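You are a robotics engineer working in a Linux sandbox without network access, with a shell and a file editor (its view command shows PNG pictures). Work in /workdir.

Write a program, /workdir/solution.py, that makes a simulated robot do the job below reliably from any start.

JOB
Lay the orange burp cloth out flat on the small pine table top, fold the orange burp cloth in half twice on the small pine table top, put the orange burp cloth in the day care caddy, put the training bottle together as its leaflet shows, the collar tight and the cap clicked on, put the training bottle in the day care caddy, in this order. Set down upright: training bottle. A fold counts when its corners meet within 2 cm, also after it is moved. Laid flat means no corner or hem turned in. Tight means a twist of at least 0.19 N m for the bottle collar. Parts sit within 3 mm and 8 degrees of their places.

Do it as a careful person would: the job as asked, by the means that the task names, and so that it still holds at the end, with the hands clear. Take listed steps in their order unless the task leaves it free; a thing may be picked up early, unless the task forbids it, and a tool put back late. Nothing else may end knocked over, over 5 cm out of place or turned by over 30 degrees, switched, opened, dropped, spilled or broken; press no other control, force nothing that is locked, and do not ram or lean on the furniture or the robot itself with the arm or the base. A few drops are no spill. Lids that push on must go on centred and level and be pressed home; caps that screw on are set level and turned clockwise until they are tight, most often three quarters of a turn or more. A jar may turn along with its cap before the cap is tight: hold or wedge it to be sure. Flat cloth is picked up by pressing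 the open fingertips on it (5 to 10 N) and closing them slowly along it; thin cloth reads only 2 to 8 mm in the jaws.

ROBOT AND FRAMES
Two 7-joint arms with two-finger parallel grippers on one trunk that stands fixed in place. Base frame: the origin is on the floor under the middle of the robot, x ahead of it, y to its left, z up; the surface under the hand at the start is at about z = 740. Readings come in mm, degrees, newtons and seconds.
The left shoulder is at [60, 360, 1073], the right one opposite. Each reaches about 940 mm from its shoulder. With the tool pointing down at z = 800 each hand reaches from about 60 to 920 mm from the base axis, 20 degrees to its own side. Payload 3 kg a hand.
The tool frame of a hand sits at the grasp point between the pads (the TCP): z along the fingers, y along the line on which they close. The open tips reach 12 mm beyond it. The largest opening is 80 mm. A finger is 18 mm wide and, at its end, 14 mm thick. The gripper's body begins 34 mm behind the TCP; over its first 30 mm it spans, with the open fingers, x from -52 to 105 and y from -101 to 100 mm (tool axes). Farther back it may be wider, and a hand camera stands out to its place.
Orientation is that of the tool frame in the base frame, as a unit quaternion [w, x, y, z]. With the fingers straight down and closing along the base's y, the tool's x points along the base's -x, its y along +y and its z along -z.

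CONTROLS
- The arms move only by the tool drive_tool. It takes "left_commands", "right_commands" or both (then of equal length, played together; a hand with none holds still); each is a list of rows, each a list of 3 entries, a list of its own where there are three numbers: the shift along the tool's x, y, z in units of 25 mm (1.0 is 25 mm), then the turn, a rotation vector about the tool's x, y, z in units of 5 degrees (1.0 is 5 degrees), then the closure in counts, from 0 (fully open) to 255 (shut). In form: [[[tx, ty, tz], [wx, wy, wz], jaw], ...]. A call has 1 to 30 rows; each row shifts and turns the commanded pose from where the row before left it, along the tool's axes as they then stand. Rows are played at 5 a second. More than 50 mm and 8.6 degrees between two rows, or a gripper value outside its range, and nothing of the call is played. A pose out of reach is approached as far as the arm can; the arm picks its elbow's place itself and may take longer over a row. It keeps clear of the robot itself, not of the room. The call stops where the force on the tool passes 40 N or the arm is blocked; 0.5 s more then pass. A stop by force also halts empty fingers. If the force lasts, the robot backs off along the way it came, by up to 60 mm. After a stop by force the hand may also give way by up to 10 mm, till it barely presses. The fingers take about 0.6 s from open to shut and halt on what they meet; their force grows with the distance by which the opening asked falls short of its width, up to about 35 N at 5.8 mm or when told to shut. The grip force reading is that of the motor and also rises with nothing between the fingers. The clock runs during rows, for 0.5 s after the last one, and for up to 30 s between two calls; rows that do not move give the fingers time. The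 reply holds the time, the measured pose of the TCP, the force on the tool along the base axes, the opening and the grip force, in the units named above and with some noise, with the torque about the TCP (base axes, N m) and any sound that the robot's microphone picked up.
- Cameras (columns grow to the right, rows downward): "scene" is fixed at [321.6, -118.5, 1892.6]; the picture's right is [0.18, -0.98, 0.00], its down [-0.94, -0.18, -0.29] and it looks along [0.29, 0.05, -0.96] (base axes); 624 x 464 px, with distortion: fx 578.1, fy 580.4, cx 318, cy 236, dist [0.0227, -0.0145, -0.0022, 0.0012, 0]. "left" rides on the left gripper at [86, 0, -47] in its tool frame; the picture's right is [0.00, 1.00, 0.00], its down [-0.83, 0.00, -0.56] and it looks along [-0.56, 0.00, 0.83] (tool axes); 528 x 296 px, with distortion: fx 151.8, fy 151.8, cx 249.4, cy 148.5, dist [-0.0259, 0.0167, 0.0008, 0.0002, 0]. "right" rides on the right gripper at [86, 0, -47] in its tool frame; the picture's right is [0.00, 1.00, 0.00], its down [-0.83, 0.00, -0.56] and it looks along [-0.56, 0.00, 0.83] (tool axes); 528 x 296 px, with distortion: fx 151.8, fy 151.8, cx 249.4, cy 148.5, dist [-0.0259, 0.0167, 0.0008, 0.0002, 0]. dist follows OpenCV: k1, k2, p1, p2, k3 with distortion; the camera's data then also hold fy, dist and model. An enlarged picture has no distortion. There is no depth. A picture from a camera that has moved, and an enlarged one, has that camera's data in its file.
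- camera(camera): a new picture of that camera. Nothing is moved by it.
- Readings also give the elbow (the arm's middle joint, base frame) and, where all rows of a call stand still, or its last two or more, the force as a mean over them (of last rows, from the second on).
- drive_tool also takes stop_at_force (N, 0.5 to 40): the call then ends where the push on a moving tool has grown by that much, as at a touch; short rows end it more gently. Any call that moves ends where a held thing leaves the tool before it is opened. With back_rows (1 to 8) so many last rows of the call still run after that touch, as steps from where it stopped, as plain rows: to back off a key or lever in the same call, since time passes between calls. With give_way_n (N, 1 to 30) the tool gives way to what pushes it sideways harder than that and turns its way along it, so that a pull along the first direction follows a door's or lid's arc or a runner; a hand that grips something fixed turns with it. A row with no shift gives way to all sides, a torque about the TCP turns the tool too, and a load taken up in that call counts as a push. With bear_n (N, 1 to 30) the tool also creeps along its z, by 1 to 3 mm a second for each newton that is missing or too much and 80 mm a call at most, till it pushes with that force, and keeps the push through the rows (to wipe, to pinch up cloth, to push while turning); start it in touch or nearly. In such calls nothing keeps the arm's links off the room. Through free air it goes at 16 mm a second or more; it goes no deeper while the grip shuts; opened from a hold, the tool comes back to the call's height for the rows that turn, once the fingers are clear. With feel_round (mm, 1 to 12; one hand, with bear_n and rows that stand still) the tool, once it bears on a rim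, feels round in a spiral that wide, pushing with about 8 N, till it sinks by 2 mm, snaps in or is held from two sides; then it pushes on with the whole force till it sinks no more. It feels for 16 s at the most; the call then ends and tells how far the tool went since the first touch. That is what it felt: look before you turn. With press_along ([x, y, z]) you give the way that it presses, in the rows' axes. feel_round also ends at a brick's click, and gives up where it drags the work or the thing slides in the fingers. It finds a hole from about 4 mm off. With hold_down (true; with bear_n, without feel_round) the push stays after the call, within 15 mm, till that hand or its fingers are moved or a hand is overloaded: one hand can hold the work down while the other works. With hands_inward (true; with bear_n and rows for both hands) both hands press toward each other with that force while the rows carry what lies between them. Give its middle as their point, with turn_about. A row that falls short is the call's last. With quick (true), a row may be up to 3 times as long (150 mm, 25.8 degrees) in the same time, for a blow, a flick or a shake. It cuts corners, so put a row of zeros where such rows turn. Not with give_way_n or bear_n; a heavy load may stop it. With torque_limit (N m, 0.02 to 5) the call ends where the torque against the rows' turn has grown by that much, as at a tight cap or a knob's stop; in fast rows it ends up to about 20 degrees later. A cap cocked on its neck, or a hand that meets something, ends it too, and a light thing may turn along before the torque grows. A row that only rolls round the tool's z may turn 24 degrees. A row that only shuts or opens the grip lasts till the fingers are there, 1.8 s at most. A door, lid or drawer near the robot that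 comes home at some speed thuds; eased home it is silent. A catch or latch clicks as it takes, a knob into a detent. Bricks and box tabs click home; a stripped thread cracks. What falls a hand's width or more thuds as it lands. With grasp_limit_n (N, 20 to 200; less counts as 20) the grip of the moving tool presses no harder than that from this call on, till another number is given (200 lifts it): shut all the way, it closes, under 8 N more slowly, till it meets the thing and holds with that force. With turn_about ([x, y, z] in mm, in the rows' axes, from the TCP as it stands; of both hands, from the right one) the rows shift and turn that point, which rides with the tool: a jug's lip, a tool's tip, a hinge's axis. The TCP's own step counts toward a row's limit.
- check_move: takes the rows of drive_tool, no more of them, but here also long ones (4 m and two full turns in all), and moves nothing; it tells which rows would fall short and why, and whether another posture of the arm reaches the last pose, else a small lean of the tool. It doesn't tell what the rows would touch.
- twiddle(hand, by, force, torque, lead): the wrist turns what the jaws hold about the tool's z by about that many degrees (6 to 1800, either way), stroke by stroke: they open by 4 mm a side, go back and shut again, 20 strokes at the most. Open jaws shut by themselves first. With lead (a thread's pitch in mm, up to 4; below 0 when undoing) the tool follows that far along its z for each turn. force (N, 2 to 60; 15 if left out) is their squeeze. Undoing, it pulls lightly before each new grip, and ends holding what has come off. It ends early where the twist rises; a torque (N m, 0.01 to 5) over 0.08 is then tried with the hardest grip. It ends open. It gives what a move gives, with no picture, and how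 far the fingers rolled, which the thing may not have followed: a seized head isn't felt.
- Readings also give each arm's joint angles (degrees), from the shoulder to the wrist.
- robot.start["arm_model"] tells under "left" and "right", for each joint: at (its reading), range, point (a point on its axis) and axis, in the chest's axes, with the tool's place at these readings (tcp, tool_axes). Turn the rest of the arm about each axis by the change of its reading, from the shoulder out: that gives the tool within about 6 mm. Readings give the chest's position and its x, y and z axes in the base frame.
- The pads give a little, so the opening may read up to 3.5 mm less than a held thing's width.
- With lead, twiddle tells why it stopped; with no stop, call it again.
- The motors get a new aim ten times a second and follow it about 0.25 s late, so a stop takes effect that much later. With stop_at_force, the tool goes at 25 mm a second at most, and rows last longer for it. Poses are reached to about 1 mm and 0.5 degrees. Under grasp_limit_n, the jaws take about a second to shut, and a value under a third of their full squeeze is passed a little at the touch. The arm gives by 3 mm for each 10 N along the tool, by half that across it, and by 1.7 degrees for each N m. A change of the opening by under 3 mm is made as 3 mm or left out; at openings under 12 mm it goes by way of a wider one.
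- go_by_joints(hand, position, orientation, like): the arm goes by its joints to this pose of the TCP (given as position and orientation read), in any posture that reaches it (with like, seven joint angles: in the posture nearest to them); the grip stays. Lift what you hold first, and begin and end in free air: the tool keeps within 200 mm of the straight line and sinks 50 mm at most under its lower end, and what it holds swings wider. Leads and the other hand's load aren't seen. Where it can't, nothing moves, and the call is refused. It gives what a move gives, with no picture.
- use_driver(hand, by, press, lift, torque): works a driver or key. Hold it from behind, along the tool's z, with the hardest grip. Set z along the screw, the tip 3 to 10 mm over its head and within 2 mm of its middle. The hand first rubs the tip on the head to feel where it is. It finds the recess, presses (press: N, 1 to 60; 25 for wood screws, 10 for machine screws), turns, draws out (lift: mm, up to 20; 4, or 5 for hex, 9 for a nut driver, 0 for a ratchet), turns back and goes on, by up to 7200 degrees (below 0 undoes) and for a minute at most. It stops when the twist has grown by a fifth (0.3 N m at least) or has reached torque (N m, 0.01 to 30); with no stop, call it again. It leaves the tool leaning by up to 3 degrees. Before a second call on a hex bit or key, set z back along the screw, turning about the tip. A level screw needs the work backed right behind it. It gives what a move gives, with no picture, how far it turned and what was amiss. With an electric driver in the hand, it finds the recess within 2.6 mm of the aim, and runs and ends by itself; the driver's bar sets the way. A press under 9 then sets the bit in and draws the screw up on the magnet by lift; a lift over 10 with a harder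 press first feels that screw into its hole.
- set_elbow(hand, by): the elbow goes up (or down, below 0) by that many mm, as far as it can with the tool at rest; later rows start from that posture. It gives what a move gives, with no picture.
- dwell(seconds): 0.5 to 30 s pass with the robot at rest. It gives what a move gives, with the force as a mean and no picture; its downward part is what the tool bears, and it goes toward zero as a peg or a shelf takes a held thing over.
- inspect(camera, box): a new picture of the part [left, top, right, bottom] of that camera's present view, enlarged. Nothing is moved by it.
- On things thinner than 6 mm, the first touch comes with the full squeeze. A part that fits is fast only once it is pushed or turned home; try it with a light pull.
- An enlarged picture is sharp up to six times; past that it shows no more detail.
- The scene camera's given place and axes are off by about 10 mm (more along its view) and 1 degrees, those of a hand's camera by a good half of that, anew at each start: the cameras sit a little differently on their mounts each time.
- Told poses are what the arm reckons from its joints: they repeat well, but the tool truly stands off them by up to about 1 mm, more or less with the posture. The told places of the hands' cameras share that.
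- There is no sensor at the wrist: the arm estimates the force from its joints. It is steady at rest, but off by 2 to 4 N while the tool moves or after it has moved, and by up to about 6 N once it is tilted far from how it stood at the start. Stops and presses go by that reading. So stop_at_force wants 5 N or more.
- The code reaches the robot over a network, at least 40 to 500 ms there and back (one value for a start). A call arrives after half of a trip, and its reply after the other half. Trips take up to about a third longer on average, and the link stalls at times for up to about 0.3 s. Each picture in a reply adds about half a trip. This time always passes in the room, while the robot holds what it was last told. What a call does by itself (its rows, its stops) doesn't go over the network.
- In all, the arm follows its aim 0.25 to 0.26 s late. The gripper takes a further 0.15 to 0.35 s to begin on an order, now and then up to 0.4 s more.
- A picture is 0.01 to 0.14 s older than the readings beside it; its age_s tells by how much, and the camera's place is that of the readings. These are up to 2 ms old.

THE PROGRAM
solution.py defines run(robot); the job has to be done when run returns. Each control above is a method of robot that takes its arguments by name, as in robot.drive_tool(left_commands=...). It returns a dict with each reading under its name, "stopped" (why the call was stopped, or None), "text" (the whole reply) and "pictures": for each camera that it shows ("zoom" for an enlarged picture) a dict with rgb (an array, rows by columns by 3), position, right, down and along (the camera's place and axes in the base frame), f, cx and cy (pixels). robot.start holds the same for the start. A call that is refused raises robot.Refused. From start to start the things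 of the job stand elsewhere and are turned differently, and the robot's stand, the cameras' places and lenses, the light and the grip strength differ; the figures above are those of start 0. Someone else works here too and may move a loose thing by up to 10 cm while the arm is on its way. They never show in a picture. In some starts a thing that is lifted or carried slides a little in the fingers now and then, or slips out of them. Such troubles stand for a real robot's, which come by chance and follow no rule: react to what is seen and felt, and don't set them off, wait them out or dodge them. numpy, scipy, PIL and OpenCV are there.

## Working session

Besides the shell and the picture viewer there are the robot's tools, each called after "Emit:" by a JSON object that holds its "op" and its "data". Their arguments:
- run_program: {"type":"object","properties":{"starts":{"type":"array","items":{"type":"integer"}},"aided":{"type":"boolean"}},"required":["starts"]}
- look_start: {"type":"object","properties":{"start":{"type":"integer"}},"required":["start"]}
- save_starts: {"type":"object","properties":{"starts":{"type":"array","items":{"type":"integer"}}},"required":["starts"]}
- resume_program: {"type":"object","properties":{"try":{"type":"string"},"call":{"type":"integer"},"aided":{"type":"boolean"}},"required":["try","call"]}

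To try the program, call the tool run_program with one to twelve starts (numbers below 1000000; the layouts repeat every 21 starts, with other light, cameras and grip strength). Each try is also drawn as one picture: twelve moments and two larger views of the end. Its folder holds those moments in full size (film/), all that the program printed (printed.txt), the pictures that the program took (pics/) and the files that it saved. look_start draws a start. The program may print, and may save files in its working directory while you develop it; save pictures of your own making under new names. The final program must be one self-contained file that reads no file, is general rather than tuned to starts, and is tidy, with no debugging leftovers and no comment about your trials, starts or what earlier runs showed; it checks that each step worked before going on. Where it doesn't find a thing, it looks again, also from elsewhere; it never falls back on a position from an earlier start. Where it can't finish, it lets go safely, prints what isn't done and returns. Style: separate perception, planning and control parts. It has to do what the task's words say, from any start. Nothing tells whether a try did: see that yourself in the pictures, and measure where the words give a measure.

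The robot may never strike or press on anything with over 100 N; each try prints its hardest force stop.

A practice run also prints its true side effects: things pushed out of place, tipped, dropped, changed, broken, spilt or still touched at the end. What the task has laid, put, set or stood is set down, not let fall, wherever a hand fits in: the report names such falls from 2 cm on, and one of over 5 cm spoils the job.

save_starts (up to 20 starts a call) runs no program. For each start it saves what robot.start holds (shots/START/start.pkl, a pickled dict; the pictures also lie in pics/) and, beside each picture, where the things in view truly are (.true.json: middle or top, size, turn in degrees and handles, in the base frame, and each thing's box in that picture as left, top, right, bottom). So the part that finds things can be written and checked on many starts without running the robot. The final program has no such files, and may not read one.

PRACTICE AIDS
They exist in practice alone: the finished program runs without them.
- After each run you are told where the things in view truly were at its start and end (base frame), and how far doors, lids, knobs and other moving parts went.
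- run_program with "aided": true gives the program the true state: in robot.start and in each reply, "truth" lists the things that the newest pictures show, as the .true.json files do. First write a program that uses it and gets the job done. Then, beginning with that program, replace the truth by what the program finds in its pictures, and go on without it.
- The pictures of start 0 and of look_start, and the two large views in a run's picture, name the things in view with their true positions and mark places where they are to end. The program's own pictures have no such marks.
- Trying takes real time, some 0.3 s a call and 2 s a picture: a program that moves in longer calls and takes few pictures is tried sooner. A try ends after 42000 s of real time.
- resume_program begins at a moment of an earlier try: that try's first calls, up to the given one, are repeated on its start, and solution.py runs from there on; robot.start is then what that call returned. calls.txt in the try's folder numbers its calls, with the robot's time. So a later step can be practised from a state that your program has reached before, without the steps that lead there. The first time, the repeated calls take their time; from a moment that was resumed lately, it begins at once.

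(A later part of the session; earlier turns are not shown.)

Emit:
{"op": "run_program", "data": {"starts": [0,11,17,8], "aided": true}}

```text
start 0: the program ran to its end; ended at 98 s after 62 calls; force stops 0; side effects: none; picture: runs/083_start0/film.png
truly, at the start (base frame, mm): orange burp cloth middle [529.0, -68.0, 751.0], its own corners [[441.0, -174.0, 741.0], [679.0, -225.0, 745.0], [620.0, 39.0, 741.0], [379.0, 89.0, 742.0]], 60% lying open; small pine table top top [710.0, -82.0, 740.0], turned 90.0 degrees; day caddy top [570.0, -395.0, 744.0], turned -90.0 degrees; training bottle middle [588.0, 118.0, 789.0], turned 34.0 degrees; name band middle [740.0, 122.0, 749.0], turned 53.0 degrees; handle ring middle [458.0, 172.0, 757.0], turned 69.0 degrees; air vent middle [418.0, 339.0, 751.0], turned -42.0 degrees; bottle nipple middle [567.0, 296.0, 758.0], turned 58.0 degrees; bottle collar middle [659.0, 233.0, 752.0], turned 110.0 degrees; travel cap middle [829.0, 279.0, 761.0], turned -152.0 degrees; day care caddy middle [570.0, -395.0, 770.0], turned -90.0 degrees; lemon bar middle [500.0, 483.0, 754.0], turned -89.0 degrees; chocolate chip blondie middle [610.0, 483.0, 754.0], turned -93.0 degrees; small baking sheet middle [555.0, 520.0, 746.0], turned -90.0 degrees
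truly, at the end (base frame, mm): orange burp cloth middle [529.0, -68.0, 751.0], its own corners [[441.0, -174.0, 741.0], [679.0, -225.0, 745.0], [620.0, 39.0, 741.0], [379.0, 89.0, 742.0]], 60% lying open; small pine table top top [710.0, -82.0, 740.0], turned 90.0 degrees; day caddy top [570.0, -395.0, 744.0], turned -90.0 degrees; training bottle middle [724.0, 339.0, 789.0], turned 40.0 degrees; name band middle [740.0, 122.0, 749.0], turned 53.0 degrees; handle ring middle [457.0, 208.0, 757.0], turned 73.0 degrees; air vent middle [418.0, 339.0, 751.0], turned -42.0 degrees; bottle nipple middle [567.0, 296.0, 758.0], turned 58.0 degrees; bottle collar middle [659.0, 233.0, 752.0], turned 110.0 degrees; travel cap middle [829.0, 279.0, 761.0], turned -152.0 degrees; lemon bar middle [500.0, 483.0, 754.0], turned -89.0 degrees; day care caddy middle [570.0, -395.0, 770.0], turned -90.0 degrees; fudge brownie middle [500.0, 558.0, 754.0], turned -87.0 degrees; small baking sheet middle [555.0, 520.0, 746.0], turned -90.0 degrees; chocolate chip blondie middle [610.0, 483.0, 754.0], turned -93.0 degrees; raspberry bar middle [610.0, 558.0, 754.0], turned -91.0 degrees

start 11: the program ran to its end; ended at 79 s after 46 calls; force stops 0; side effects: none; picture: runs/083_start11/film.png
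truly, at the start (base frame, mm): orange burp cloth middle [462.0, -102.0, 751.0], its own corners [[378.0, -211.0, 741.0], [620.0, -252.0, 746.0], [548.0, 9.0, 741.0], [304.0, 48.0, 742.0]], 61% lying open; small pine table top top [610.0, -82.0, 740.0], turned 90.0 degrees; day caddy top [470.0, -395.0, 744.0], turned -90.0 degrees; training bottle middle [324.0, 375.0, 789.0], turned -84.0 degrees; name band middle [615.0, 84.0, 749.0], turned -51.0 degrees; handle ring middle [320.0, 225.0, 757.0], turned 69.0 degrees; air vent middle [414.0, 267.0, 751.0], turned 94.0 degrees; bottle nipple middle [486.0, 169.0, 758.0], turned -80.0 degrees; bottle collar middle [490.0, 271.0, 752.0], turned 68.0 degrees; travel cap middle [630.0, 255.0, 761.0], turned -151.0 degrees; bottle leaflet middle [813.0, -128.0, 873.0], turned -88.0 degrees; day care caddy middle [470.0, -395.0, 770.0], turned -90.0 degrees; chocolate chip blondie middle [510.0, 483.0, 754.0], turned -93.0 degrees; lemon bar middle [400.0, 483.0, 754.0], turned -89.0 degrees
truly, at the end (base frame, mm): orange burp cloth middle [462.0, -102.0, 751.0], its own corners [[378.0, -211.0, 741.0], [620.0, -252.0, 746.0], [548.0, 9.0, 741.0], [304.0, 48.0, 742.0]], 61% lying open; small pine table top top [610.0, -82.0, 740.0], turned 90.0 degrees; day caddy top [470.0, -395.0, 744.0], turned -90.0 degrees; training bottle middle [324.0, 375.0, 789.0], turned -84.0 degrees; name band middle [734.0, 231.0, 749.0], turned -135.0 degrees; handle ring middle [320.0, 225.0, 757.0], turned 69.0 degrees; air vent middle [414.0, 267.0, 751.0], turned 94.0 degrees; bottle nipple middle [486.0, 169.0, 758.0], turned -80.0 degrees; bottle collar middle [490.0, 271.0, 752.0], turned 68.0 degrees; travel cap middle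 [630.0, 255.0, 761.0], turned -151.0 degrees; day care caddy middle [470.0, -395.0, 770.0], turned -90.0 degrees; lemon bar middle [400.0, 483.0, 754.0], turned -89.0 degrees; chocolate chip blondie middle [510.0, 483.0, 754.0], turned -93.0 degrees; small baking sheet middle [455.0, 520.0, 746.0], turned -90.0 degrees; fudge brownie middle [400.0, 558.0, 754.0], turned -87.0 degrees; raspberry bar middle [510.0, 558.0, 754.0], turned -91.0 degrees

start 17: the program ran to its end; ended at 96 s after 71 calls; force stops 0; side effects: none; picture: runs/083_start17/film.png
truly, at the start (base frame, mm): orange burp cloth middle [599.0, -58.0, 751.0], its own corners [[517.0, -169.0, 741.0], [760.0, -205.0, 746.0], [683.0, 55.0, 741.0], [438.0, 88.0, 742.0]], 60% lying open; small pine table top top [710.0, -33.0, 740.0], turned 90.0 degrees; day caddy top [570.0, -345.0, 744.0], turned -90.0 degrees; training bottle middle [622.0, 214.0, 789.0], turned 67.0 degrees; name band middle [742.0, 233.0, 749.0], turned -68.0 degrees; handle ring middle [391.0, 377.0, 757.0], turned 31.0 degrees; air vent middle [411.0, 252.0, 751.0], turned -122.0 degrees; bottle nipple middle [876.0, 249.0, 758.0], turned -173.0 degrees; bottle collar middle [511.0, 201.0, 752.0], turned 62.0 degrees; travel cap middle [571.0, 375.0, 761.0], turned 60.0 degrees; day care caddy middle [570.0, -345.0, 770.0], turned -90.0 degrees; bottle leaflet middle [899.0, -71.0, 873.0], turned -85.0 degrees; chocolate chip blondie middle [610.0, 532.0, 754.0], turned -93.0 degrees; lemon bar middle [500.0, 532.0, 754.0], turned -89.0 degrees; small baking sheet middle [555.0, 570.0, 746.0], turned -90.0 degrees
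truly, at the end (base frame, mm): orange burp cloth middle [599.0, -58.0, 751.0], its own corners [[517.0, -169.0, 741.0], [760.0, -205.0, 746.0], [683.0, 55.0, 741.0], [438.0, 88.0, 742.0]], 60% lying open; small pine table top top [710.0, -33.0, 740.0], turned 90.0 degrees; day caddy top [570.0, -345.0, 744.0], turned -90.0 degrees; training bottle middle [705.0, 369.0, 789.0], turned 68.0 degrees; name band middle [742.0, 233.0, 749.0], turned -68.0 degrees; handle ring middle [391.0, 377.0, 757.0], turned 31.0 degrees; air vent middle [411.0, 252.0, 751.0], turned -122.0 degrees; bottle nipple middle [876.0, 249.0, 758.0], turned -173.0 degrees; bottle collar middle [516.0, 229.0, 752.0], turned 55.0 degrees; travel cap middle [571.0, 375.0, 761.0], turned 60.0 degrees; day care caddy middle [570.0, -345.0, 770.0], turned -90.0 degrees; lemon bar middle [500.0, 532.0, 754.0], turned -89.0 degrees; fudge brownie middle [500.0, 608.0, 754.0], turned -87.0 degrees; chocolate chip blondie middle [610.0, 532.0, 754.0], turned -93.0 degrees; small baking sheet middle [555.0, 570.0, 746.0], turned -90.0 degrees

start 8: the program ran to its end; ended at 63 s after 40 calls; force stops 0; side effects: none; picture: runs/083_start8/film.png
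truly, at the start (base frame, mm): orange burp cloth middle [720.0, -158.0, 751.0], its own corners [[638.0, -267.0, 741.0], [879.0, -307.0, 746.0], [805.0, -46.0, 741.0], [561.0, -9.0, 742.0]], 60% lying open; small pine table top top [810.0, -132.0, 740.0], turned 90.0 degrees; day caddy top [670.0, -445.0, 744.0], turned -90.0 degrees; training bottle middle [792.0, 252.0, 789.0], turned -177.0 degrees; name band middle [716.0, 109.0, 749.0], turned 138.0 degrees; handle ring middle [508.0, 159.0, 757.0], turned -93.0 degrees; air vent middle [553.0, 281.0, 751.0], turned 30.0 degrees; bottle nipple middle [613.0, 128.0, 758.0], turned 6.0 degrees; bottle collar middle [646.0, 211.0, 752.0], turned -45.0 degrees; travel cap middle [815.0, 132.0, 761.0], turned 134.0 degrees; lemon bar middle [600.0, 433.0, 754.0], turned -89.0 degrees; chocolate chip blondie middle [710.0, 433.0, 754.0], turned -93.0 degrees; small baking sheet middle [655.0, 470.0, 746.0], turned -90.0 degrees; fudge brownie middle [600.0, 508.0, 754.0], turned -87.0 degrees; day care caddy middle [670.0, -445.0, 770.0], turned -90.0 degrees; raspberry bar middle [710.0, 508.0, 754.0], turned -91.0 degrees
truly, at the end (base frame, mm): orange burp cloth middle [720.0, -158.0, 751.0], its own corners [[638.0, -267.0, 741.0], [879.0, -307.0, 746.0], [805.0, -46.0, 741.0], [561.0, -9.0, 742.0]], 60% lying open; small pine table top top [810.0, -132.0, 740.0], turned 90.0 degrees; day caddy top [670.0, -445.0, 744.0], turned -90.0 degrees; training bottle middle [792.0, 252.0, 789.0], turned -177.0 degrees; name band middle [713.0, 132.0, 749.0], turned 120.0 degrees; handle ring middle [508.0, 159.0, 757.0], turned -93.0 degrees; air vent middle [553.0, 281.0, 751.0], turned 30.0 degrees; bottle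 nipple middle [613.0, 128.0, 758.0], turned 6.0 degrees; bottle collar middle [646.0, 211.0, 752.0], turned -45.0 degrees; travel cap middle [815.0, 132.0, 761.0], turned 134.0 degrees; lemon bar middle [600.0, 433.0, 754.0], turned -89.0 degrees; fudge brownie middle [600.0, 508.0, 754.0], turned -87.0 degrees; day care caddy middle [670.0, -445.0, 770.0], turned -90.0 degrees; small baking sheet middle [655.0, 470.0, 746.0], turned -90.0 degrees
```

```bash
cd /workdir; cat runs/083_start0/steps.log | cut -c1-200; echo; cut -c1-200 runs/083_start11/steps.log | head -14; ls src; cat solution.py
```

```text
14 find_table (. . . . . . . .) -> Box[710.3 -83.9][720. 935.]0.0
16 find_leaflet (.) Box[710.3 -83.9][720. 935.]0.0 -> Box[920.8 -24.1][192. 420.]-2.1
19 find_caddy (.) Box[710.3 -83.9][720. 935.]0.0 -> Box[ 567.1 -396.9][340. 210.]-0.1
26 find_part (. .) bottle [ 350.3 -301.4] [1010.3  393.6] -> ([588.6 117.6] 0.73) (z 740 err [ 0.6 -0.4] tz 740.00 tilt 0)
26 find_part (. .) name band [ 350.3 -301.4] [1010.3  393.6] -> ([740.1 121.6] 0.75) (z 740 err [ 0.1 -0.4] tz 740.00 tilt 0)
26 find_part (. .) handle ring [ 350.3 -301.4] [1010.3  393.6] -> ([458.8 171.4] 0.68) (z 740 err [ 0.8 -0.6] tz 740.00 tilt 0)
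26 find_part (. .) air vent [ 350.3 -301.4] [1010.3  393.6] -> ([418.3 339.1] 0.70) (z 740 err [0.3 0.1] tz 740.00 tilt 0)
26 find_part (. .) nipple [ 350.3 -301.4] [1010.3  393.6] -> ([567.1 295.1] 0.53) (z 740 err [ 0.1 -0.9] tz 740.00 tilt 0)
26 find_part (. .) collar [ 350.3 -301.4] [1010.3  393.6] -> ([659.6 232.9] 0.70) (z 740 err [ 0.6 -0.1] tz 740.00 tilt 0)
26 find_part (. .) cap [ 350.3 -301.4] [1010.3  393.6] -> ([829.3 278.6] 0.76) (z 740 err [ 0.3 -0.4] tz 740.00 tilt 0)
26 plan_grasp . left bottle [588.6 117.6] -90.00 (0 7 -7 14 -14 20 -20) None -> ([588.6 117.6 826.  -89.6   0.   -0. ] 91.07)
29 find_part (.) bottle [568.6  97.6] [609.6 138.6] -> ([588.3 117.4] 0.82) (z 740 err [ 0.3 -0.6] tz 740.00 tilt 0)
29 hover_over . bottle (0 7 -7 14 -14 20 -20) -> [588.3 117.4 826.  -89.6   0.   -0. ]
35 plan_grasp . left bottle [588.3 117.4] -89.60 (0 7 -7 14 -14 20 -20) None -> ([588.3 117.4 826.  -89.7   0.   -0. ] 91.27)
38 find_part (.) bottle [568.3  97.4] [609.3 138.4] -> ([588.3 117.9] 0.82) (z 740 err [-0.7 -0.1] tz 740.00 tilt 0)
38 hover_over . bottle (0 7 -7 14 -14 20 -20) -> [588.3 117.9 826.  -89.7   0.   -0. ]
42 take . bottle -> [588.3 117.9 826.  -89.7   0.   -0. ]
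42 plan_parking . bottle -> [725.3 338.6]
42 plan_grasp . left bottle [725.3 338.6] -89.84 (0.00) -> ([725.3 338.6 826.  -86.8   0.   -0. ] 68.40)
47 set_down . bottle [725.3 338.6] 0.00 None -> None
48 find_part (.) bottle [705.3 318.6] [746.3 359.6] -> ([724.1 338.9] 0.82) (z 740 err [ 0.1 -0.1] tz 740.00 tilt 0)
48 shift . bottle . -> None
48 plan_grasp . left handle ring [458.8 171.4] -86.60 (0 7 -7 14 -14 20 -20) 70.00 -> ([ 458.8  171.4  753.5 -110.3   -0.    -0. ] 42.26)
51 find_part (.) handle ring [438.8 151.4] [479.8 192.4] -> ([457.8 171.1] 0.76) (z 740 err [-0.2 -0.9] tz 740.00 tilt 0)
51 hover_over . handle ring (0 7 -7 14 -14 20 -20) -> [ 457.8  171.1  753.5 -110.3   -0.    -0. ]
55 take . handle ring -> [ 457.8  171.1  753.5 -110.3   -0.    -0. ]
55 plan_parking . handle ring -> [455.3 208.6]
55 plan_grasp . left handle ring [455.3 208.6] -110.20 (0.00) -> ([ 455.3  208.6  753.5 -106.    -0.    -0. ] 29.91)
60 set_down . handle ring [455.3 208.6] 0.00 180.31 -> None
61 find_part (.) handle ring [435.3 188.6] [476.3 229.6] -> ([456.1 208.1] 0.75) (z 740 err [-0.9  0.1] tz 740.00 tilt 0)
61 shift . handle ring . -> None
62 clear_cloth_zone . -> None
62 KEEP cleared 62

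14 find_table (. . . . . . . .) -> Box[609.8 -83. ][720. 935.]0.0
16 find_leaflet (.) Box[609.8 -83. ][720. 935.]0.0 -> Box[ 814.3 -134.6][192. 420.]2.6
19 find_caddy (.) Box[609.8 -83. ][720. 935.]0.0 -> Box[ 466.9 -397.7][340. 210.]0.2
26 find_part (. .) bottle [ 249.8 -300.5] [909.8 394.5] -> ([809.5  52.7] 0.22) (z 740 err [ 485.5 -322.3] tz 740.00 tilt 0)
26 find_part (. .) name band [ 249.8 -300.5] [909.8 394.5] -> ([615.3  83.2] 0.72) (z 740 err [ 0.3 -0.8] tz 740.00 tilt 0)
26 find_part (. .) handle ring [ 249.8 -300.5] [909.8 394.5] -> ([319.3 224. ] 0.72) (z 740 err [-0.7 -1. ] tz 740.00 tilt 0)
26 find_part (. .) air vent [ 249.8 -300.5] [909.8 394.5] -> ([414.3 266.5] 0.60) (z 740 err [ 0.3 -0.5] tz 740.00 tilt 0)
26 find_part (. .) nipple [ 249.8 -300.5] [909.8 394.5] -> ([486.8 168.2] 0.57) (z 740 err [ 0.8 -0.8] tz 740.00 tilt 0)
26 find_part (. .) collar [ 249.8 -300.5] [909.8 394.5] -> ([490.3 271.2] 0.62) (z 740 err [0.3 0.2] tz 740.00 tilt 0)
26 find_part (. .) cap [ 249.8 -300.5] [909.8 394.5] -> ([630.3 255. ] 0.67) (z 740 err [ 0.3 -0. ] tz 740.00 tilt 0)
32 find_part (. .) bottle [ 249.8 -300.5] [909.8 394.5] -> ([323.8 373.2] 0.34) (z 740 err [-0.2 -1.8] tz 740.00 tilt 0)
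32 plan_grasp . left name band [615.3  83.2] -90.08 (0 7 -7 14 -14 20 -20) None -> ([615.3  83.2 763.  -61.5   0.   -0. ] 32.21)
35 find_part (.) name band [595.3  63.2] [636.3 104.2] -> ([614.8  83.2] 0.82) (z 740 err [-0.2 -0.8] tz 740.00 tilt 0)
35 hover_over . name band (0 7 -7 14 -14 20 -20) -> [614.8  83.2 763.  -61.5   0.   -0. ]
10_base.py
20_control.py
30_vision.py
40_things.py
50_planning.py
60_station.py
80_bottle.py
90_run.py
import sys; sys.path.insert(0,'/workdir/dev')
from wrap import *
import wrap
def run(robot):
    st=Station(setup(robot)); st.survey(); b=BottleWork(st); b.clear_cloth_zone(); keep(st,'cleared')
```

```bash
cd /workdir && wc -l src/*.py dev/*.py && cat src/10_base.py src/20_control.py
```

```text
    93 src/10_base.py
    83 src/20_control.py
   214 src/30_vision.py
   222 src/40_things.py
   197 src/50_planning.py
   112 src/60_station.py
   251 src/80_bottle.py
     5 src/90_run.py
   104 dev/asm.py
    37 dev/clothx.py
    27 dev/collect.py
    25 dev/devlib.py
   349 dev/f2.py
    12 dev/layouts.py
   181 dev/lib0.py
    14 dev/mont.py
    14 dev/plot.py
    12 dev/sheet.py
    18 dev/t_cal.py
    27 dev/t_col.py
    25 dev/t_pad.py
    13 dev/t_prof.py
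    13 dev/t_prof2.py
    14 dev/t_scene.py
    11 dev/t_top.py
    28 dev/t_true.py
     8 dev/t_w.py
    43 dev/wrap.py
  2152 total
"""Fold the burp cloth, assemble the training bottle and pack both into the day care caddy.

Millimetres, degrees and newtons in the base frame throughout. A hand's pose is the vector
(x, y, z, yaw, lean_x, lean_y): the fingers point down, are turned by yaw about the vertical,
and the wrist then leans toward (lean_x, lean_y) by that vector's length.
"""
from dataclasses import dataclass
from functools import cached_property
from itertools import combinations

import cv2
import numpy as np
from scipy import ndimage, optimize
from scipy.spatial.transform import Rotation

LEFT, RIGHT = "left", "right"
TABLE_Z = 740.0
TIP = 12.0
FULL_OPENING = 80.0
SHOULDER = {LEFT: np.array([60.0, 360.0, 1073.0]), RIGHT: np.array([60.0, -360.0, 1073.0])}
CAMERA_ON_TOOL = np.array([86.0, 0.0, -47.0])
CAMERA_AXES = np.array([[0.0, 1.0, 0.0], [-0.827, 0.0, -0.562], [-0.562, 0.0, 0.827]])
TCP_IN_CAMERA = np.array([0.0, 44.7, 87.2])
PADS_IN_CAMERA, PAD_SPACING = np.array([-0.3, 42.2, 85.9]), 87.6
BEYOND_FINGERS = 0.26


class Trouble(Exception):
    """A step did not have its intended effect."""


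# ======================================================================================
# Geometry
# ======================================================================================

def unit(vector):
    return np.asarray(vector, float) / np.linalg.norm(vector)


def heading(angle):
    return np.array([np.cos(np.radians(angle)), np.sin(np.radians(angle))])


def bearing(vector):
    return np.degrees(np.arctan2(vector[1], vector[0]))


def wrap(angle, around=0.0, period=360.0):
    return (angle - around + period / 2) % period - period / 2 + around


def turned(points, angle):
    """Level points (..., 2) turned about the origin."""
    cos, sin = heading(angle)
    return np.asarray(points, float) @ np.array([[cos, sin], [-sin, cos]])


def pose(xy, z, yaw=0.0, lean=(0.0, 0.0)):
    return np.array([xy[0], xy[1], z, yaw, lean[0], lean[1]], float)


def shifted(start, dx=0.0, dy=0.0, dz=0.0):
    return start + np.array([dx, dy, dz, 0.0, 0.0, 0.0])


def leaning(lean):
    return Rotation.from_rotvec([-lean[1], lean[0], 0.0], degrees=True).as_matrix()


def tool_axes(hand_pose):
    """The tool's x, y and z axes as columns."""
    turn = Rotation.from_euler("z", hand_pose[3], degrees=True).as_matrix()
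    return leaning(hand_pose[4:6]) @ turn @ np.diag([-1.0, 1.0, -1.0])


def middle_yaw(hand, xy):
    """The middle of the wrist's range of turn when the hand is over xy."""
    return bearing(np.asarray(xy)[:2] - SHOULDER[hand][:2]) + (45.0 if hand == RIGHT else -45.0)


def pose_from_reading(hand, position, quaternion):
    axes = Rotation.from_quat(np.roll(quaternion, -1)).as_matrix()
    up = -axes[:, 2]
    lean = np.degrees(np.arctan2(np.hypot(up[0], up[1]), up[2])) * heading(bearing(up))
    yaw = bearing(-(leaning(lean).T @ axes)[:, 0])
    return pose(position, position[2], wrap(yaw, middle_yaw(hand, position)), lean)


def camera_over(target, distance, yaw, tilt):
    """The pose that puts the hand camera straight over target, the tool tilted to bring it into view."""
    result = pose(target, 0.0, yaw, tilt * heading(yaw))
    result[:3] = np.asarray(target, float) + [0.0, 0.0, distance] - tool_axes(result) @ CAMERA_ON_TOOL
    return result


# ======================================================================================
# Control
# ======================================================================================

class Arms:
    """Drives the hands through poses and keeps the latest readings."""

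    ROWS_PER_CALL = 30

    def __init__(self, robot):
        self.robot = robot
        self.readings = dict(robot.start)
        self.asked_opening = {LEFT: FULL_OPENING, RIGHT: FULL_OPENING}

    def pose(self, hand):
        return pose_from_reading(hand, self.readings[hand + "_position"], self.readings[hand + "_orientation"])

    def opening(self, hand):
        return self.readings[hand + "_width"]

    def drive(self, steps, **options):
        """Plays steps, hand -> [(shift, turn, opening)] in the tool's axes; returns why it stopped, or None."""
        for first in range(0, len(next(iter(steps.values()))), self.ROWS_PER_CALL):
            commands = {}
            for hand, rows in steps.items():
                rows = rows[first:first + self.ROWS_PER_CALL]
                commands[hand + "_commands"] = [
                    [(np.asarray(shift) / 25).tolist(), (np.asarray(turn) / 5).tolist(),
                     float(np.clip(255 * (1 - opening / FULL_OPENING), 0, 255))]
                    for shift, turn, opening in rows]
                self.asked_opening[hand] = rows[-1][2]
            self.readings.update(self.robot.drive_tool(**commands, **options))
            if self.readings["stopped"]:
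                return self.readings["stopped"]
        return None

    def follow(self, tracks, openings=None, **options):
        """Plays one row for each pose of the tracks, hand -> [pose]."""
        steps = {}
        for hand, track in tracks.items():
            track = [self.pose(hand), *track]
            axes = [tool_axes(p) for p in track]
            steps[hand] = [
                (axes[i].T @ (track[i + 1][:3] - track[i][:3]),
                 Rotation.from_matrix(axes[i].T @ axes[i + 1]).as_rotvec(degrees=True),
                 self.asked_opening[hand] if openings is None else openings[i])
                for i in range(len(track) - 1)]
        return self.drive(steps, **options)

    def try_move(self, ways, step=40.0, turn=8.0, rest=0, **options):
        """Moves the hands together along straight lines through their waypoints, hand -> [pose]."""
        tracks = {hand: [self.pose(hand)] for hand in ways}
        for goals in zip(*ways.values()):
            changes = [goal - track[-1] for goal, track in zip(goals, tracks.values())]
            count = int(np.ceil(max(max(np.linalg.norm(c[:3]) / step, (abs(c[3]) + np.hypot(*c[4:])) / turn, 1)
                                    for c in changes)))
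            for change, track in zip(changes, tracks.values()):
                track.extend([track[-1] + change * i / count for i in range(1, count + 1)])
        return self.follow({hand: track[1:] + track[-1:] * rest for hand, track in tracks.items()}, **options)

    def move_together(self, ways, step=40.0, tolerance=4.0, **options):
        """Like try_move, but makes up for a small shortfall and raises Trouble at a large one."""
        goals = {hand: way[-1:] for hand, way in ways.items()}
        for attempt in (ways, goals):
            stopped = self.try_move(attempt, step, **options)
            misses = [self.pose(hand) - goal[0] for hand, goal in goals.items()]
            if all(np.linalg.norm(miss[:3]) < tolerance and np.linalg.norm(miss[3:]) < 3 for miss in misses):
                return
            if stopped and "reach" not in stopped:
                break
        raise Trouble(f"a hand did not get where it was sent ({stopped or 'out of reach'})")

    def move(self, hand, *way, step=40.0, **options):
        self.move_together({hand: way}, step, **options)

    def hold(self, hands, rows, **options):
        """Rows that stand still, e.g. to let a press build up."""
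        return self.drive({h: [((0, 0, 0), (0, 0, 0), self.asked_opening[h])] * rows for h in hands}, **options)

    def set_opening(self, hands, opening, rows=1, **options):
        return self.drive({h: [((0, 0, 0), (0, 0, 0), opening)] * rows for h in hands}, **options)
```

```bash
cd /workdir && cat src/30_vision.py
```

```text
# ======================================================================================
# Perception: cameras and colours
# ======================================================================================

@dataclass(frozen=True)
class Colour:
    """A sector in the plane of log(red/green) and log(blue/green), with the pine top at its origin."""
    hue: float
    spread: float
    weakest: float
    strongest: float = 9.0


def ramp(value, threshold, width):
    return np.clip(0.5 + (value - threshold) / width, 0, 1)


class Grid:
    """A level lattice of points over a rectangle; the first index runs along x, the second along y."""

    def __init__(self, low, high, pitch):
        self.low, self.pitch = np.array(low, float), pitch
        steps = [np.arange(a, b, pitch) for a, b in zip(low, high)]
        self.xy = np.stack(np.meshgrid(*steps, indexing="ij"), -1)

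    @classmethod
    def around(cls, centre, half, pitch):
        return cls(np.asarray(centre)[:2] - half, np.asarray(centre)[:2] + half + pitch / 2, pitch)

    def locate(self, pixels):
        """Positions of OpenCV's (column, row) points in an image over this grid."""
        return self.low + self.pitch * np.asarray(pixels, float).reshape(-1, 2)[:, ::-1]

    def best(self, scores):
        """The position and the value of the highest score."""
        index = np.unravel_index(np.nan_to_num(scores, nan=-1e9).argmax(), scores.shape)
        return self.xy[index], scores[index]


class View:
    """A hand camera's picture. mount is the camera's error of place and turn, wood the pine top's tint."""

    def __init__(self, picture, mount=np.zeros(6), wood=np.zeros(2)):
        told = np.array([picture["right"], picture["down"], picture["along"]], float)
        self.axes = Rotation.from_rotvec(mount[3:], degrees=True).as_matrix() @ told
        self.centre = picture["pose"][:3] - (TCP_IN_CAMERA + mount[:3]) @ self.axes
        self.focal = np.array([picture["f"], picture.get("fy", picture["f"])], float)
        self.principal = np.array([picture["cx"], picture["cy"]], float)
        self.distortion = np.array(picture.get("dist", np.zeros(5)), float)
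        self.rgb, self.wood = np.asarray(picture["rgb"], np.float32), wood

    @cached_property
    def log_colour(self):
        return np.log(cv2.GaussianBlur(self.rgb, (0, 0), 0.7) + 6.0)

    @cached_property
    def tint(self):
        return (self.log_colour[..., [0, 2]] - self.log_colour[..., [1]] - self.wood).astype(np.float32)

    def likeness(self, colour):
        """For each pixel, from 0 to 1, how well it has that colour."""
        strength = np.linalg.norm(self.tint, axis=2)
        off_hue = np.abs(wrap(np.degrees(np.arctan2(self.tint[..., 1], self.tint[..., 0])) - colour.hue))
        return (ramp(strength, colour.weakest, colour.weakest) * ramp(-strength, -colour.strongest, 0.15)
                * ramp(-off_hue, -colour.spread, 15.0))

    @cached_property
    def wooden(self):
        """For each pixel, from 0 to 1, how well it looks like the pine top."""
        tinted = ramp(-np.linalg.norm(self.tint, axis=2), -0.16, 0.1)
        light = self.log_colour[..., 1]
        usual = np.percentile(light[tinted >= min(0.5, tinted.max())], 70)
        return tinted * ramp(light, usual - 0.4, 0.5)

    def project(self, xy, z):
        """Pixels of the points xy (..., 2) at height z; far off the picture for points that are out of view."""
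        local = (xy - self.centre[:2]) @ self.axes[:, :2].T + np.multiply.outer(z - self.centre[2], self.axes[:, 2])
        depth = np.maximum(local[..., 2], 1e-3)
        x, y = np.clip(local[..., 0] / depth, -3, 3), np.clip(local[..., 1] / depth, -3, 3)
        k1, k2, p1, p2, k3 = self.distortion
        r2 = x * x + y * y
        gain = 1 + r2 * (k1 + r2 * (k2 + r2 * k3))
        bent = np.stack([x * gain + 2 * p1 * x * y + p2 * (r2 + 2 * x * x),
                         y * gain + p1 * (r2 + 2 * y * y) + 2 * p2 * x * y], -1)
        return bent * self.focal + self.principal

    def sample(self, image, xy, z=TABLE_Z, lowest=BEYOND_FINGERS):
        """The values of image at the points xy (..., 2) at height z; NaN where the camera cannot see them."""
        pixels = self.project(xy, z).astype(np.float32)
        rows = max(1, int(self.principal[1] + lowest * self.focal[1]))
        values = cv2.remap(np.ascontiguousarray(image[:rows], np.float32), pixels.reshape(-1, pixels.shape[-2], 2),
                           None, cv2.INTER_LINEAR, borderValue=(np.nan,) * 4)
        return values.reshape(pixels.shape[:-1] + image.shape[2:])


def find_wood_tint(pictures):
    """The commonest warm tint straight under the camera, which is that of the pine top."""
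    views = [View(picture) for picture in pictures]
    tints = np.concatenate([v.sample(v.tint, Grid.around(v.centre + [120, 0, 0], 250, 4.0).xy).reshape(-1, 2)
                            for v in views])
    tints = tints[np.isfinite(tints[:, 0])]
    warm = tints[(tints[:, 1] < -0.18) & (tints[:, 0] < 0.36)]
    if len(warm) < 500:
        raise Trouble("a hand camera does not see the pine table")
    tint = np.median(warm, axis=0)
    for _ in range(5):
        tint = np.mean(tints[np.linalg.norm(tints - tint, axis=1) < 0.1], axis=0)
    return tint


def blur_within(values, valid, sigma):
    weight = cv2.GaussianBlur(valid.astype(np.float32), (0, 0), sigma)
    return cv2.GaussianBlur(np.where(valid, values, 0).astype(np.float32), (0, 0), sigma) / (weight + 1e-6)


def find_mount_shift(pictures):
    """How far the black finger pads stand off their usual place before the camera, in pictures of the open hand."""
    top, left = int(pictures[0]["cy"]) + 15, int(pictures[0]["cx"]) - 135
    bright = np.max([np.mean(p["rgb"], axis=2) for p in pictures], axis=0)[top:top + 115, left:left + 270]
    dark = ndimage.binary_opening(bright < 0.47 * np.median(bright), iterations=2)
    blobs = sorted(cv2.findContours(dark.astype(np.uint8), cv2.RETR_EXTERNAL, cv2.CHAIN_APPROX_NONE)[0],
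                   key=cv2.contourArea)[-2:]
    if len(blobs) < 2 or cv2.contourArea(blobs[0]) < 350:
        raise Trouble("a hand camera does not see its finger pads")
    moments = [cv2.moments(cv2.convexHull(blob)) for blob in blobs]
    pixels = np.array([[m["m10"] / m["m00"] + left, m["m01"] / m["m00"] + top] for m in moments])
    view = View(pictures[0])
    slopes = cv2.undistortPoints((pixels - view.principal)[:, None] / view.focal, np.eye(3), view.distortion)[:, 0]
    depth = PAD_SPACING / np.linalg.norm(slopes[0] - slopes[1])
    return depth * np.append(slopes.mean(0), 1.0) - PADS_IN_CAMERA


def plane_motion(picture, xy):
    """How the table points xy seem to move for each degree that the camera is turned on its mount, (..., 2, 3)."""
    view = View(picture)
    rays = np.dstack([xy - view.centre[:2], np.full(xy.shape[:2], TABLE_Z - view.centre[2])]) @ view.axes.T
    columns = []
    for change in np.eye(6)[3:] * 0.1:
        moved = View(picture, change)
        aims = rays @ moved.axes
        seen_at = moved.centre[:2] + aims[..., :2] * (TABLE_Z - moved.centre[2]) / aims[..., 2:]
        columns.append((seen_at - xy) / 0.1)
    return np.stack(columns, -1)


def find_mount_error(pictures, wood):
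    """How the camera really sits on its hand; its turn is the one at which the table looks alike from all poses."""
    views = [View(picture, wood=wood) for picture in pictures]
    grid = Grid.around(views[0].centre + [100, 0, 0], 360, 3.0)
    motions = [plane_motion(picture, grid.xy) for picture in pictures]
    prior = np.eye(3) / 0.6 ** 2
    mount = np.append(find_mount_shift(pictures), np.zeros(3))
    for sigma in (4, 4, 4, 2, 2, 2, 1, 1, 1, 1):
        details, slopes, usable = [], [], []
        for picture, view in zip(pictures, views):
            planes = View(picture, mount).sample(np.dstack([view.tint, view.log_colour[..., 1]]), grid.xy)
            wooden = np.linalg.norm(planes[..., :2], axis=2) < 0.17
            if sigma > 2:
                valid, values = np.isfinite(planes[..., 0]), wooden * 0.3
                near_wood = cv2.GaussianBlur(wooden.astype(np.float32), (0, 0), 3 * sigma) > 0.6
            else:
                valid, values = ndimage.binary_erosion(wooden, iterations=2), planes[..., 2]
                near_wood = valid
            details.append(blur_within(values, valid, sigma) - blur_within(values, valid, 3 * sigma))
            slopes.append(np.stack(np.gradient(details[-1], grid.pitch), -1))
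            usable.append(ndimage.binary_erosion(valid, iterations=2 * sigma) & near_wood)
        normal, pull = np.zeros((3, 3)), np.zeros(3)
        for a, b in combinations(range(len(pictures)), 2):
            both = usable[a] & usable[b]
            if both.sum() < 100:
                continue
            miss = (details[a] - details[b])[both]
            change = np.einsum("ni,nij->nj", (slopes[a] + slopes[b])[both] / 2, motions[a][both] - motions[b][both])
            weight = 1 / (miss ** 2 + 4 * np.median(miss ** 2) + 1e-9) / (4 * sigma ** 2)
            normal += change.T @ (change * weight[:, None])
            pull += change.T @ (miss * weight)
        mount[3:] += np.linalg.solve(normal + prior, pull - prior @ mount[3:])
    return mount


class Eyes:
    """Takes calibrated pictures with the hand cameras."""

    SIZE = np.array([528, 296])

    def __init__(self, robot, arms):
        self.robot, self.arms = robot, arms
        self.calibration = {}

    def picture(self, hand, box=None):
        reply = self.robot.camera(camera=hand) if box is None else self.robot.inspect(camera=hand, box=box)
        return {**reply["pictures"][hand if box is None else "zoom"], "pose": self.arms.pose(hand)}

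    def calibrate(self, hand, pictures):
        """Learns a camera from pictures of the table; returns them as views."""
        wood = find_wood_tint(pictures)
        self.calibration[hand] = (find_mount_error(pictures, wood), wood, pictures[0])
        return [View(picture, *self.calibration[hand][:2]) for picture in pictures]

    def look(self, hand, xy=None, half=None, heights=(TABLE_Z,)):
        """The whole view, or the part of it that holds a rectangle about xy at these heights."""
        mount, wood, sample = self.calibration[hand]
        if xy is None:
            return View(self.picture(hand), mount, wood)
        here = self.arms.pose(hand)
        right, down, along = CAMERA_AXES @ tool_axes(here).T
        whole = View({**sample, "pose": here, "right": right, "down": down, "along": along}, mount)
        corners = np.asarray(xy) + half * np.array([[1, 1], [1, -1], [-1, 1], [-1, -1]])
        pixels = np.clip(np.concatenate([whole.project(corners, z) for z in heights]), 0, self.SIZE)
        size = self.SIZE * np.clip(np.max(np.ptp(pixels, axis=0) / self.SIZE), 1 / 6, 1)
        low = np.clip((pixels.min(0) + pixels.max(0) - size) / 2, 0, self.SIZE - size)
        return View(self.picture(hand, [int(v) for v in (*low, *(low + size))]), mount, wood)
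```

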